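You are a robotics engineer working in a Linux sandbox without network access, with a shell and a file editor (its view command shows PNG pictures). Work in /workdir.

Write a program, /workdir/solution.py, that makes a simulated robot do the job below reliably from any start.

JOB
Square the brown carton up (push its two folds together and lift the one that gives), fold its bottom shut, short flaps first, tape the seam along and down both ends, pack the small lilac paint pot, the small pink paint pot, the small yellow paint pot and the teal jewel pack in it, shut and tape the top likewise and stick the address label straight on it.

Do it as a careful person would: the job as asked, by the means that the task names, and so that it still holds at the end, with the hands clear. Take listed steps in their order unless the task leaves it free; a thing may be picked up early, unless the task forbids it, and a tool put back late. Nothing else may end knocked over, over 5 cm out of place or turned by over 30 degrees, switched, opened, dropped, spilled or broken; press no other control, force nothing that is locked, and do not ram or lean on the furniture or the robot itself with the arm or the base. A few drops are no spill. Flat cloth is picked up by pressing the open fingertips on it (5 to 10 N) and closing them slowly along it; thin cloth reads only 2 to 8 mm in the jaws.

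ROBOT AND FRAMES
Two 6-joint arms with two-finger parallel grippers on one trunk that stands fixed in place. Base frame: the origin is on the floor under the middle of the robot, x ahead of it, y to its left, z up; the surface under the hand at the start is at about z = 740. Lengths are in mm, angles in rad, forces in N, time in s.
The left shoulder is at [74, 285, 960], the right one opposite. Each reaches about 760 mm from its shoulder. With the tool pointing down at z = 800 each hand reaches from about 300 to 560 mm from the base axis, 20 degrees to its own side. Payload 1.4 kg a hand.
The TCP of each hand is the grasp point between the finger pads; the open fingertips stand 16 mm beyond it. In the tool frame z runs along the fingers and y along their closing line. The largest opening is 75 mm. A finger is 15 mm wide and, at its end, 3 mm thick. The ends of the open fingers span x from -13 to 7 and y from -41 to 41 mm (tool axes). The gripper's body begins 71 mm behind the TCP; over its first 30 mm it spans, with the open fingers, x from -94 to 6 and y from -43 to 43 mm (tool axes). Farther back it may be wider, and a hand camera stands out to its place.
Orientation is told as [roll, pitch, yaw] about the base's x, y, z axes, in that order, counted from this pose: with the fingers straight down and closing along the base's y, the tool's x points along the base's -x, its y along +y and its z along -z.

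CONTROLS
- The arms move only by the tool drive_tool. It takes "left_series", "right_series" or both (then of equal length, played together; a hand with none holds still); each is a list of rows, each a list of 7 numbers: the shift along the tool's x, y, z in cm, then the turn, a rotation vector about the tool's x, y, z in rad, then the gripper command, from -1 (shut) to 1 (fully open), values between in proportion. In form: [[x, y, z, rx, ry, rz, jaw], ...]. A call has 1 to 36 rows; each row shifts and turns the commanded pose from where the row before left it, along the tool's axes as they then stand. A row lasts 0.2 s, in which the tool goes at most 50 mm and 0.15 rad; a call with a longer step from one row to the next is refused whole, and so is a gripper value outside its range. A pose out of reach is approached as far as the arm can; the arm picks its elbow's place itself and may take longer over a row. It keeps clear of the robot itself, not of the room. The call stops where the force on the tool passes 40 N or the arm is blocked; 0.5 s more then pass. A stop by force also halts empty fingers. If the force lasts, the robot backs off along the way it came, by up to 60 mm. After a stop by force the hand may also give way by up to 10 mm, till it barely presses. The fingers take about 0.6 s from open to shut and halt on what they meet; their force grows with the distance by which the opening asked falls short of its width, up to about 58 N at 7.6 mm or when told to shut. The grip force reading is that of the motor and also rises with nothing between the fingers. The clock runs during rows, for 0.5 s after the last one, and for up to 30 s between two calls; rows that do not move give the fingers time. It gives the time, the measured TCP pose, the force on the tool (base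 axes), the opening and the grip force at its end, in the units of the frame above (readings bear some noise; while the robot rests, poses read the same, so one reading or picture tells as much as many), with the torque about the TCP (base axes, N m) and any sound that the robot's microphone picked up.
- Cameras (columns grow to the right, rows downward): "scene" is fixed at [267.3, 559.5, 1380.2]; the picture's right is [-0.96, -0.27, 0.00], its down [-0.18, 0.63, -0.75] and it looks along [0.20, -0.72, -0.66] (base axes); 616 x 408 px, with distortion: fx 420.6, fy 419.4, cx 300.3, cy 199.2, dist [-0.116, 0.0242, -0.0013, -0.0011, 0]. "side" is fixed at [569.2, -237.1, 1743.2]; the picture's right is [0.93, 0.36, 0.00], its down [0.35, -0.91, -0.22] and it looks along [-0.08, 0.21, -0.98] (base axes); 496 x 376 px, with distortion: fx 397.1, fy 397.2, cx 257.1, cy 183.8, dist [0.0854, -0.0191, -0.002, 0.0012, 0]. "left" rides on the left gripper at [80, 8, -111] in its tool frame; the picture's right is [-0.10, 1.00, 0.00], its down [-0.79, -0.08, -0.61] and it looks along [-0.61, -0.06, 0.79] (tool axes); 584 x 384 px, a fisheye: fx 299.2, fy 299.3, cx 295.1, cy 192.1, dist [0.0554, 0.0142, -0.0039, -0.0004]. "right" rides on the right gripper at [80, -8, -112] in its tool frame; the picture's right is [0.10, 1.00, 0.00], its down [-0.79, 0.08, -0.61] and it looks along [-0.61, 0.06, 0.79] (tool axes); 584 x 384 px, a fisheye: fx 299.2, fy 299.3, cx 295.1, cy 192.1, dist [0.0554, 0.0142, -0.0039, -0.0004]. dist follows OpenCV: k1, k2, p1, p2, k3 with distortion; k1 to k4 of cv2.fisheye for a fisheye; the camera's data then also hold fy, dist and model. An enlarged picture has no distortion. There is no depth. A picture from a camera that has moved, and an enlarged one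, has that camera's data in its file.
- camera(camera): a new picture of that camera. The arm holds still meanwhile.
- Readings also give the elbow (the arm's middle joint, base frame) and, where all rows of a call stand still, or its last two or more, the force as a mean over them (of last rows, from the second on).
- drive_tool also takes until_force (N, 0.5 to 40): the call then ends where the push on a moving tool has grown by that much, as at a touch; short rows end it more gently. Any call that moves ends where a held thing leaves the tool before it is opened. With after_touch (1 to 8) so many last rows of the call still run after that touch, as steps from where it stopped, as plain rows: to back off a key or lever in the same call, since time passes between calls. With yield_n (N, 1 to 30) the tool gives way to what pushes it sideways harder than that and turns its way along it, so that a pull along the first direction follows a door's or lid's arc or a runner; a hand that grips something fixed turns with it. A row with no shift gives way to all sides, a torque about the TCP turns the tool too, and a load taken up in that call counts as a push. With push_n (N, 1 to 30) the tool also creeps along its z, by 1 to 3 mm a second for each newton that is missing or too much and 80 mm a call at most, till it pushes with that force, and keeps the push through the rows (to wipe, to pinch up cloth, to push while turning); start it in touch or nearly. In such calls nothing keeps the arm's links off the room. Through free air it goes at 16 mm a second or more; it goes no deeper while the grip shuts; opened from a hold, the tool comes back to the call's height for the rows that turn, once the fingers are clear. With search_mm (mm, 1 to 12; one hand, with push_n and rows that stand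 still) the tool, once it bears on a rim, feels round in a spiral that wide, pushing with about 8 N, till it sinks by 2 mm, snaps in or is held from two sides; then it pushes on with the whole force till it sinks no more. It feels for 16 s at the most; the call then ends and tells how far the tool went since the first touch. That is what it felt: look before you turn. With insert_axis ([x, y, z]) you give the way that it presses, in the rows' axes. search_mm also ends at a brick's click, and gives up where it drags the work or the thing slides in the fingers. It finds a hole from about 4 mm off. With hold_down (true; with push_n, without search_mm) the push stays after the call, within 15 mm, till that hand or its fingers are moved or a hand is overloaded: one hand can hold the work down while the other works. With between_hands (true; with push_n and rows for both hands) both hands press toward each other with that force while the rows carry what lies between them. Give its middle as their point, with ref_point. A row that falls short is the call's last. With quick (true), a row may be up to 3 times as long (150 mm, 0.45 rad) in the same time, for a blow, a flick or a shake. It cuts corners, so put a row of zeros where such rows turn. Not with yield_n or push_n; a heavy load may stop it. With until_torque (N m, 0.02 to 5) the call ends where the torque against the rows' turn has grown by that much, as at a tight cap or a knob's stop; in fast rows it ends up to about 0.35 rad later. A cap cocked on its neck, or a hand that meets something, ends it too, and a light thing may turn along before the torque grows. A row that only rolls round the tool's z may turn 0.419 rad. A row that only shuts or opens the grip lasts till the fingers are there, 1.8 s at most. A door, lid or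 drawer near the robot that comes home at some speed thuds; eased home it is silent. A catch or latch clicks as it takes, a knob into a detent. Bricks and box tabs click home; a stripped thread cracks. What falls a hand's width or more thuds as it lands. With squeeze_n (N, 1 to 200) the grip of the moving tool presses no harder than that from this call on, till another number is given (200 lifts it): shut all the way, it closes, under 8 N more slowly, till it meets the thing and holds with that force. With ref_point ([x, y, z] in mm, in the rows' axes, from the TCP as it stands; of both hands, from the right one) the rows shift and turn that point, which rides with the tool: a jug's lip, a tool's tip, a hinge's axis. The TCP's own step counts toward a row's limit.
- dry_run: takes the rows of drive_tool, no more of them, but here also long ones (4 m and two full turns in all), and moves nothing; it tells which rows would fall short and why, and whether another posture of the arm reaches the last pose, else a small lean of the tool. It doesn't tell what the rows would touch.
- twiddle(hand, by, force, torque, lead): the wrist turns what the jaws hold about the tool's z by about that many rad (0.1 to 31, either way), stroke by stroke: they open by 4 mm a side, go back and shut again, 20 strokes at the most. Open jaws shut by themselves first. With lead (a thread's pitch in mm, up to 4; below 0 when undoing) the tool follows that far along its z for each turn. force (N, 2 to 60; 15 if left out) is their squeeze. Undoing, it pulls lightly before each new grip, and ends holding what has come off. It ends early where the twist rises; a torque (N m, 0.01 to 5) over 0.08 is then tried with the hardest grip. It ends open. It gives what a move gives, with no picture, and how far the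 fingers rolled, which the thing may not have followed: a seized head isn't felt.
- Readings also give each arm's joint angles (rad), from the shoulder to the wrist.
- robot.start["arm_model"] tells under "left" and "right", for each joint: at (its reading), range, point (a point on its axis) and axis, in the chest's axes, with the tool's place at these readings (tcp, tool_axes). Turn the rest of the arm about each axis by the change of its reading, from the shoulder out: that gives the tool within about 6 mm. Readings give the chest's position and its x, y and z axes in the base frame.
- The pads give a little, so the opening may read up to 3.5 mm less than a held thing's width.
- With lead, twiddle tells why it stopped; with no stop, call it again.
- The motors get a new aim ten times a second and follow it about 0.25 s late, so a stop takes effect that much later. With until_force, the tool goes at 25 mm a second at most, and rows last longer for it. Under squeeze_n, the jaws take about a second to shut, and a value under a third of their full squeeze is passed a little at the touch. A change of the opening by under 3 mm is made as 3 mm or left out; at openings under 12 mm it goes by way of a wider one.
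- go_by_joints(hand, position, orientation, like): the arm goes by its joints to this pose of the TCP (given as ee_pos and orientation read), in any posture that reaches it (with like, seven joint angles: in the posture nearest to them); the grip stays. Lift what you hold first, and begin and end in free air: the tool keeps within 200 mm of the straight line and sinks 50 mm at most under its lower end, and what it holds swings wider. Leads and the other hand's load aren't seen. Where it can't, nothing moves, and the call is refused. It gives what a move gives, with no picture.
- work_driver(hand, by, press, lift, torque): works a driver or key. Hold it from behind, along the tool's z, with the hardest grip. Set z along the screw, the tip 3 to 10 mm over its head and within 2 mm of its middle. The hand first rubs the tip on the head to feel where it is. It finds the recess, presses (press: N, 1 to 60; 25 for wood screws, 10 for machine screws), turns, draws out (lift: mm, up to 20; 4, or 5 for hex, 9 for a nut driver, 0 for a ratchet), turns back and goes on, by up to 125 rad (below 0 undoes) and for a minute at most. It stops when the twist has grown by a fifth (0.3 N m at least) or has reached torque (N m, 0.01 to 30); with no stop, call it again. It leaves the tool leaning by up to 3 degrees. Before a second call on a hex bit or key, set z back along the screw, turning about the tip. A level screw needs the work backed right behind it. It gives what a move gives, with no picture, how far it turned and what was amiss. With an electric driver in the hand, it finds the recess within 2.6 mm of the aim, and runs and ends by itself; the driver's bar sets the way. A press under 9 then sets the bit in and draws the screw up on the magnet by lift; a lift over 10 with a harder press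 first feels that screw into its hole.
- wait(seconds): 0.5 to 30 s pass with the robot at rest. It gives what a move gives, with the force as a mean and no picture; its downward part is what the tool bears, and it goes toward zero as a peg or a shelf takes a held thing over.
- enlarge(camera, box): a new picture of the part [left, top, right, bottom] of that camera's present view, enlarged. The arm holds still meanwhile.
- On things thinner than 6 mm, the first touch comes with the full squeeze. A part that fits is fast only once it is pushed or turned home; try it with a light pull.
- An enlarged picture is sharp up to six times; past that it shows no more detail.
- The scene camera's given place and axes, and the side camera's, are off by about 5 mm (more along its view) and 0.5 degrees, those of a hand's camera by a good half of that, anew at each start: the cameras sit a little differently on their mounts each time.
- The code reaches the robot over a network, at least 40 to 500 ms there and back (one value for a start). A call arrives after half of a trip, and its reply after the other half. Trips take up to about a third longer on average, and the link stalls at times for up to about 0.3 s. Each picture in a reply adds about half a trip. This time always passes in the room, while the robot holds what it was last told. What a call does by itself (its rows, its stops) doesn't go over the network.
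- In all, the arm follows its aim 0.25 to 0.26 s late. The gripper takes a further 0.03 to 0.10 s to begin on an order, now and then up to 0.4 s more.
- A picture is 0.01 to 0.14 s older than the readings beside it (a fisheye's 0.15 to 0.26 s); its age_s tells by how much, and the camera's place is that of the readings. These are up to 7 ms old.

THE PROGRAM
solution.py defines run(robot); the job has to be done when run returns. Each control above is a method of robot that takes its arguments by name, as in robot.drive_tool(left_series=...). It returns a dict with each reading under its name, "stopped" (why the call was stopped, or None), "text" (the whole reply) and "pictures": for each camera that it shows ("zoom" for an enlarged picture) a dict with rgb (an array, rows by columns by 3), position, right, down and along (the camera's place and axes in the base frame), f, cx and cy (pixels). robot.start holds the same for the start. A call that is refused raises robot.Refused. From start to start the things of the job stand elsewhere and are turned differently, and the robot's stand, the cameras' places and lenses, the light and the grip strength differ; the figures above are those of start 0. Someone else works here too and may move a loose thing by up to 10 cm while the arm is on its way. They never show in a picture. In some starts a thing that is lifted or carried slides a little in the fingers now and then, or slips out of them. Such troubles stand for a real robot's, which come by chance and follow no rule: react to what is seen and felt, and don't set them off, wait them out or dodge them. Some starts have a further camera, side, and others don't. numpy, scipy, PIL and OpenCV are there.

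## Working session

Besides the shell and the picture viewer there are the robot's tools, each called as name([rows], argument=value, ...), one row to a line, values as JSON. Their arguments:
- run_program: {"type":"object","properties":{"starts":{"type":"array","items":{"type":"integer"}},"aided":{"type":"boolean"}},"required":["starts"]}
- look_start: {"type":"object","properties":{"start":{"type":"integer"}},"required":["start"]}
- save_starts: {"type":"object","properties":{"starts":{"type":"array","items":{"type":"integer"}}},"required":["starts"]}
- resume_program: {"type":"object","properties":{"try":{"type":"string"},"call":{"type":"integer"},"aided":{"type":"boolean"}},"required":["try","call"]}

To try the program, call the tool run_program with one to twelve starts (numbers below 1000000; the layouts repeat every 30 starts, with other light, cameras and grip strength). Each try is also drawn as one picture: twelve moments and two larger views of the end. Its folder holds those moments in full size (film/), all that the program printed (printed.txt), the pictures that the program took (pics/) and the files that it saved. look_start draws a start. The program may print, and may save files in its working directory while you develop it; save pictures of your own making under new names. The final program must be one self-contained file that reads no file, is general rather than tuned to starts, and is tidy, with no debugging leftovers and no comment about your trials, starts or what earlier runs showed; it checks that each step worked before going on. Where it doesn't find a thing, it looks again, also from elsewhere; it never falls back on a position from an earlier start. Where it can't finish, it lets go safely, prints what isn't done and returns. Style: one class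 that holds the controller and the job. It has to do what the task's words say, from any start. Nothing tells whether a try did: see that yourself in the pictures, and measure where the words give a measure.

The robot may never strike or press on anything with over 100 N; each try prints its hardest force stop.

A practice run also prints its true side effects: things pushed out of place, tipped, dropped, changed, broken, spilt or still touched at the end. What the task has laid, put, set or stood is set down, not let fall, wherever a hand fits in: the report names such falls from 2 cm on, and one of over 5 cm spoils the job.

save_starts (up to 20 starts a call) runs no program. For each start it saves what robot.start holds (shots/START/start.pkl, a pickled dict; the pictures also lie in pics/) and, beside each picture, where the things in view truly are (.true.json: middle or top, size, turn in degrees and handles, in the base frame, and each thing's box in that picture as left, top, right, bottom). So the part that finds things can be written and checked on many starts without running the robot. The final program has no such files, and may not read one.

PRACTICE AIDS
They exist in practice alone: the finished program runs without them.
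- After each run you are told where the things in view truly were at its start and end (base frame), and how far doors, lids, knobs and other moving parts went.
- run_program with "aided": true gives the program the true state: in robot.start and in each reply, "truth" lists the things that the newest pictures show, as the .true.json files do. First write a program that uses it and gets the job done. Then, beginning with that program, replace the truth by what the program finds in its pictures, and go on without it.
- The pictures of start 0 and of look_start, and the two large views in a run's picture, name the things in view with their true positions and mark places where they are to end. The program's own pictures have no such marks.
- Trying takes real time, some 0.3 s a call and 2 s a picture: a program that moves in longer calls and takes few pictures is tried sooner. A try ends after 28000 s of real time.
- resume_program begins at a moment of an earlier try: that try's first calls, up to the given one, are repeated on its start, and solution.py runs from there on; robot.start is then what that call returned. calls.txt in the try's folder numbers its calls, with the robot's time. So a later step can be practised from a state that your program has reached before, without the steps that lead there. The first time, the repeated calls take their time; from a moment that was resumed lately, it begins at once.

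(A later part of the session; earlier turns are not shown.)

View /workdir/v/a.png

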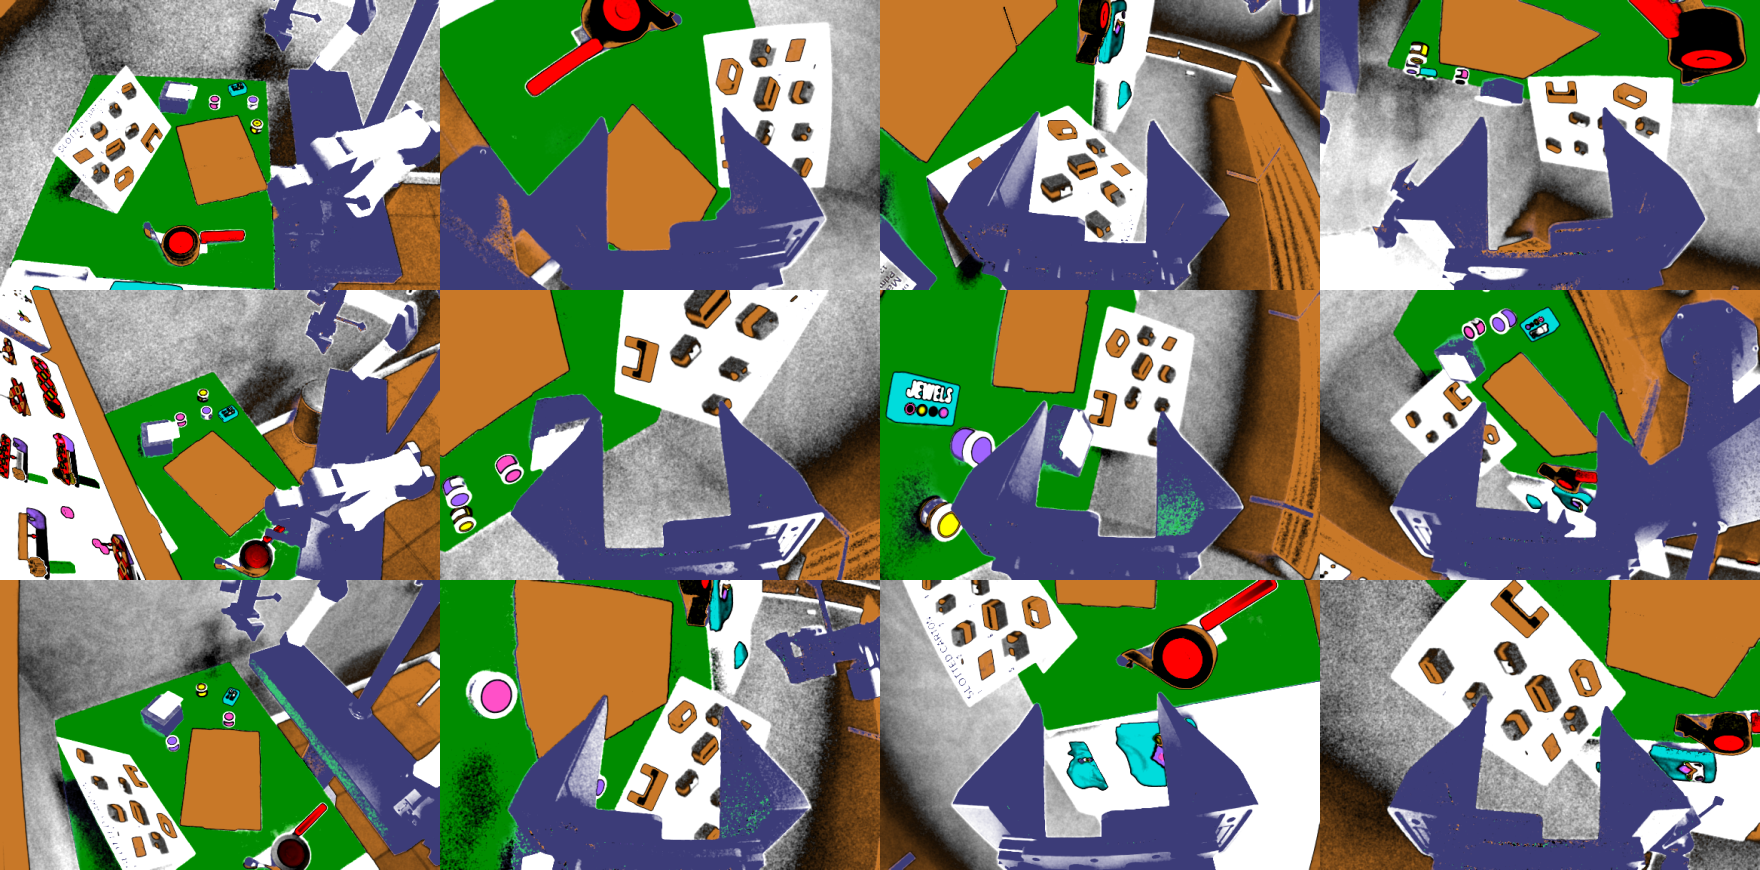

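```bash
cd /workdir; wc -l src/* dev/* x/* 2>/dev/null | tail -80; cat src/a_math.py src/b_const.py
```

```text
    242 src/a_math.py
     27 src/b_const.py
    203 src/b_see.py
    233 src/c_motion.py
    164 src/d_calib.py
    951 dev/S.py
      0 dev/__pycache__
     67 dev/box.py
      7 dev/cal0.py
     62 dev/cal1.py
     57 dev/cal2.py
     36 dev/cal3.py
     11 dev/cal4.py
     10 dev/cal5.py
     17 dev/cal6.py
     27 dev/col.py
      0 dev/counter
    115 dev/ctl.py
      5 dev/ed.py
     12 dev/gun.py
     18 dev/kin_fit.py
      1 dev/last.sh
     28 dev/lay.py
     88 dev/lib.py
     20 dev/mock.py
     11 dev/mont.py
     16 dev/plot.py
     19 dev/see1.py
     10 dev/summ.py
     11 dev/t.py
      6 dev/t1.py
      9 dev/t2.py
      8 dev/t3.py
      7 dev/t4.py
     82 dev/tail.py
     16 dev/top.py
      3 x/cal.py
     14 x/flip1.py
     17 x/flip2.py
     17 x/flip3.py
     18 x/gun1.py
      9 x/gun2.py
     12 x/gun3.py
     13 x/gun4.py
     35 x/gunlib.py
      9 x/lab0.py
     14 x/lab1.py
     14 x/lab2.py
     19 x/long.py
     20 x/long2.py
     29 x/probe.py
     17 x/tape1.py
     16 x/tape2.py
     11 x/tape3.py
   2883 total
"""Erects, tapes, packs and labels a slotted carton with two soft six-joint arms.

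Lengths are in mm, forces in N; angles are in rad unless they go through deg(), turn() or aim().
Poses are (position, rotation) pairs in the true base frame: the arms' joint offsets and flex are
measured with the hand cameras at the start and are taken out in the motion layer.
"""
import itertools
import math
from collections import namedtuple

import cv2
import numpy as np
from scipy import ndimage, optimize, sparse, spatial
from scipy.spatial.transform import Rotation

# ---------------------------------------------------------------- geometry

deg = math.radians


def vec(*v):
    return np.array(v if len(v) > 1 else v[0], float)


def norm(v):
    return np.linalg.norm(v, axis=-1)


def unit(v):
    return vec(v) / norm(vec(v))[..., None]


def rot(v):
    return Rotation.from_rotvec(vec(v)).as_matrix()


def rot_vector(R):
    return Rotation.from_matrix(R).as_rotvec()


def turn(axis, degrees):
    """Rotation about the x, y or z axis."""
    c, s = math.cos(deg(degrees)), math.sin(deg(degrees))
    return vec({'x': [[1, 0, 0], [0, c, -s], [0, s, c]], 'y': [[c, 0, s], [0, 1, 0], [-s, 0, c]],
                'z': [[c, -s, 0], [s, c, 0], [0, 0, 1]]}[axis])


def heading(degrees):
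    return vec(math.cos(deg(degrees)), math.sin(deg(degrees)), 0)


def bearing(v):
    return math.degrees(math.atan2(v[1], v[0]))


def wrap(degrees, period=360):
    return (degrees + period / 2) % period - period / 2


def skew(v):
    return np.cross(np.eye(3), v[..., None, :])


UP = vec(0, 0, 1)
FINGERS_DOWN = np.diag([-1., 1, -1])


def aim(azimuth, tilt, roll=0):
    """Tool axes with the fingers tilted from straight down toward the azimuth."""
    return turn('z', azimuth) @ turn('y', -tilt) @ FINGERS_DOWN @ turn('z', roll)


def lean(azimuth, sideways, tilt):
    """Like aim(), with the fingers also leaning to the left of the azimuth."""
    return turn('z', azimuth) @ turn('x', sideways) @ aim(0, tilt)


# ---------------------------------------------------------------- the arms

HANDS = ('left', 'right')
SIDE = {'left': 1, 'right': -1}
BASE = {h: vec(60, 300 * SIDE[h], 960) for h in HANDS}
Q_MIN = vec(-2.583, -1.536, 0.035, -1.536, 0.035, -2.059)
Q_MAX = vec(3.019, 2.059, 3.054, 1.536, 3.107, 2.059)
GAIN = vec(80, 80, 80, 10, 10, 10)                      # servo stiffness, N m / rad
FRICTION = vec(.007, .016, .018, .015, .012, .009)      # rad by which a joint trails its aim
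FLEX = np.radians([.03, .03, .03, .3, .3, .3])          # rad / N m that the readings miss
PLAY = deg(.22)                                         # backlash, taken up by the load
LINK_TO_TOOL = vec([[0, 0, 1], [0, 1, 0], [-1, 0, 0]])
Chain = namedtuple('Chain', 'p R origins axes')
Way = namedtuple('Way', 'p R jaw force', defaults=(None, None, None, None))


def chain(hand, q):
    """Forward kinematics: the tool pose, and a point and the axis of each joint."""
    s, d = -SIDE[hand], np.degrees(q)
    base = BASE[hand]
    R1 = turn('z', s * d[0])
    shoulder = base + R1 @ vec(20, 0, 0)
    elbow = shoulder + R1 @ turn('y', d[1]) @ vec(0, 0, 264)
    wrist = elbow + R1 @ turn('y', d[1] + d[2] - 90) @ vec(245, 0, 60)
    R4 = R1 @ turn('y', d[1] + d[2] + d[3] - 90)
    swivel = wrist + R4 @ vec(74, 0, 0)
    R6 = R4 @ turn('z', s * (90 - d[4])) @ turn('x', s * d[5])
    return Chain(swivel + R6 @ vec(166.3, 0, -44), R6 @ LINK_TO_TOOL,
                 vec(base, shoulder, elbow, wrist, swivel, swivel),
                 vec(s * UP, R1[:, 1], R1[:, 1], R1[:, 1], -s * R4[:, 2], s * R6[:, 0]))


def inverse(hand, p, R):
    """Inverse kinematics: the joints and their margin to the limits (negative if out of reach)."""
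    s = -SIDE[hand]
    w = p + R @ vec(-44, 0, -166.3) - BASE[hand]
    yaw = math.atan2(w[1], w[0])
    M = turn('z', -math.degrees(yaw)) @ R @ LINK_TO_TOOL.T
    pitch = math.atan2(-M[2, 0], M[0, 0])
    pitch += 2 * math.pi * (pitch < -math.pi / 2)
    x, z = math.hypot(w[0], w[1]) - 20 - 74 * math.cos(pitch), w[2] + 74 * math.sin(pitch)
    span, upper, fore = math.hypot(x, z), 264, math.hypot(245, 60)
    lean = math.atan2(x, z) - math.acos(min(1, (upper ** 2 + span ** 2 - fore ** 2) / (2 * upper * span)))
    droop = math.atan2(upper * math.cos(lean) - z, x - upper * math.sin(lean)) + math.atan2(60, 245)
    q = vec(s * yaw, lean, droop - lean + math.pi / 2, pitch - droop,
            math.pi / 2 - s * math.asin(max(-1, min(1, M[1, 0]))), s * math.atan2(-M[1, 2], M[1, 1]))
    return q, min((q - Q_MIN).min(), (Q_MAX - q).min(), (upper + fore - span) / 100)


def joint_torque(c, point, force, joints=6):
    """Torques (N m) with which the first joints exert a force at a point."""
    return (c.axes * np.cross(point - c.origins, force)).sum(1) / 1000 * (np.arange(6) < joints)


def own_weight(c):
    o = c.origins
    masses = (((o[1] + o[2]) / 2, 14.4, 2), ((o[2] + o[3]) / 2, 9.6, 3), (o[4], 8.5, 4),
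              (c.p + c.R @ vec(-27, 0, -98), 8.3, 6))
    return sum(joint_torque(c, point, weight * UP, joints) for point, weight, joints in masses)


def beads(radius, *corners, gap=18):
    """Spheres (x, y, z, radius) strung along a line through the corners."""
    points = np.vstack([np.linspace(a, b, 2 + int(norm(vec(b) - vec(a)) / gap))[:-1]
                        for a, b in zip(corners, corners[1:])] + [corners[-1]])
    return np.c_[points, np.full(len(points), radius)]


FINGER = np.vstack([beads(1, (6, 1.5, 15), (6, 8, -10), (6, 29, -50), (-50, 29, -50), (-3, 1.5, 15)),
                    beads(1, (-3, 1.5, 15), (-50, 1.5, -35), (-94, 1.5, -49), (-94, 14, -55))])
PALM = np.vstack([beads(12, (-5, 34, -74), (-83, 34, -74), (-83, -34, -74), (-5, -34, -74), (-5, 34, -74)),
                  beads(15, (-80, 0, -74), (-80, 0, -102)), beads(30, (-46, 0, -100), (-46, 0, -175), gap=30),
                  beads(6, (0, 0, -122), (70, 0, -122), gap=10), beads(16, (86, -6, -123), (86, 6, -123))])


def body(c, jaw, load=None):
    """Spheres that cover an arm from the elbow on, with what it holds (given in tool axes)."""
    finger = FINGER + vec(0, jaw / 2, 0, 0)
    hand = np.vstack([finger, finger * vec(1, -1, 1, 1), PALM] + ([] if load is None else [load]))
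    o, axis = c.origins, np.cross(c.origins[4] - c.origins[3], c.axes[3]) / 74
    share = np.linspace(0, 1, 8)[:, None]
    arm = np.vstack([o[2] + (o[3] - o[2]) * share, (o[3] + o[4]) / 2 + axis * 20, o[4], o[4] + axis * 55])
    return np.vstack([np.c_[c.p + hand[:, :3] @ c.R.T, hand[:, 3]], np.c_[arm, np.full(len(arm), 38)]])


Block = namedtuple('Block', 'centre R half')


def block(origin, R, low, high):
    return Block(origin + R @ (vec(low) + vec(high)) / 2, R, (vec(high) - vec(low)) / 2)


def clearance(spheres, thing):
    """How far each sphere keeps off a block."""
    beyond = abs((spheres[..., :3] - thing.centre) @ thing.R) - thing.half
    return norm(np.maximum(beyond, 0)) + np.minimum(beyond.max(-1), 0) - spheres[..., 3]


# ---------------------------------------------------------------- pictures

TABLE = 740.0


View = namedtuple('View', 'name rgb at R f centre dist fisheye tint', defaults=[None])


def make_view(name, pic):
    return View(name, pic['rgb'], vec(pic['position']), np.c_[pic['right'], pic['down'], pic['along']],
                vec(pic['f'], pic.get('fy', pic['f'])), vec(pic['cx'], pic['cy']),
                vec(pic.get('dist', np.zeros(5))), pic.get('model') == 'fisheye')


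def distort(d, xy):
    x, y = xy[..., 0], xy[..., 1]
    r2 = np.minimum(x * x + y * y, 2)
    k = 1 + r2 * (d[0] + r2 * (d[1] + r2 * d[4]))
    return np.stack([x * k + 2 * d[2] * x * y + d[3] * (r2 + 2 * x * x),
                     y * k + d[2] * (r2 + 2 * y * y) + 2 * d[3] * x * y], -1)


def bulge(d, angle):
    a2 = np.minimum(angle * angle, 2.5)
    return 1 + a2 * (d[0] + a2 * (d[1] + a2 * (d[2] + a2 * d[3])))


def project(view, points):
    """Pixels of points (any leading shape)."""
    v = (vec(points) - view.at) @ view.R
    if view.fisheye:
        r = norm(v[..., :2]) + 1e-9
        angle = np.arctan2(r, v[..., 2])
        xy = v[..., :2] * (angle * bulge(view.dist, angle) / r)[..., None]
    else:
        xy = distort(view.dist, np.clip(v[..., :2] / np.maximum(v[..., 2:], 1), -3, 3))
    return view.centre + view.f * xy


def sight(view, pixels):
    """Unit rays of pixels in the camera's axes."""
    xy = (vec(pixels) - view.centre) / view.f
    if view.fisheye:
        angle = r = norm(xy) + 1e-9
        for _ in range(10):
            angle = r / bulge(view.dist, angle)
        return np.concatenate([xy * (np.sin(angle) / r)[..., None], np.cos(angle)[..., None]], -1)
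    plain = xy
    for _ in range(15):
        plain = plain + xy - distort(view.dist, plain)
    return unit(np.concatenate([plain, np.ones_like(plain[..., :1])], -1))


def grid(origin, across, down, width, height):
    """Points of a raster on a plane, as rows by columns by 3."""
    u, v = np.meshgrid(np.arange(int(width)), np.arange(int(height)))
    return origin + u[..., None] * across + v[..., None] * down


def lookup(image, pixels, mode=cv2.INTER_LINEAR):
    return cv2.remap(image, pixels.astype(np.float32), None, mode)


def disc(radius):
    return cv2.getStructuringElement(cv2.MORPH_ELLIPSE, (2 * radius + 1,) * 2)


# ---------------------------------------------------------------- hands and things

OPEN = 75.0
FINGERTIPS = vec([7, -38.5, 15.3], [7, 38.5, 15.3])     # as a hand camera sees the open ones
TIP_CORNERS = vec([(x, y, 16) for x in (-4, 7) for y in (-2.5, 2.5)])
CHEST = block(np.zeros(3), np.eye(3), (-200, -440, 780), (168, 440, 865))
SHOULDER = {h: block(BASE[h], np.eye(3), (-52, -52, -100), (52, 52, 70)) for h in HANDS}
PARK = {h: Way(vec(215, 385 * SIDE[h], 1020), aim(0, 12)) for h in HANDS}
SURVEY = {
    'left': [[.43, .52, 1.35, .71, 2.29, -.28], [.65, -.37, 2.29, .6, 2.1, -1.39],
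             [.18, .41, 2.66, -1.34, 1.64, -1.84], [-.17, -.12, 1.73, 1.08, 1.18, .99],
             [.74, -.3, 2.6, .19, 2.13, 1.3], [-.15, .57, 2.24, -.96, .66, 1.5],
             [-.41, -.43, 2.53, .67, .66, -.94], [-.28, .81, 1.29, .96, .31, -.84]],
    'right': [[-.17, .23, 2.06, .7, .53, .36], [.07, .01, 2.75, -.88, .53, 1.69],
              [.59, -.4, 2.08, .74, 1.48, 1.54], [0, 1, .95, 1.09, .37, .18],
              [-.43, -.14, 2.86, -.68, .49, -1.89], [.83, -.01, 2.78, -.66, 2.13, -1.55],
              [-.12, -.2, 1.81, 1.11, 1.12, -1.8], [.4, .47, 1.1, .95, 1.68, -.52]]}
# Spread of the errors: shift and turn of a fixed camera or an arm's base; for an arm also its
# joint offsets and the shift and turn of its camera.
HAND_SPREAD = vec([6] * 3 + [.008, .008, .002] + [.015] * 3 + [.04] * 3 + [3] * 3 + [.005] * 3)
FIXED_SPREAD = vec([7] * 3 + [.009] * 3)


class Trouble(Exception):
    """A step cannot be done."""
```

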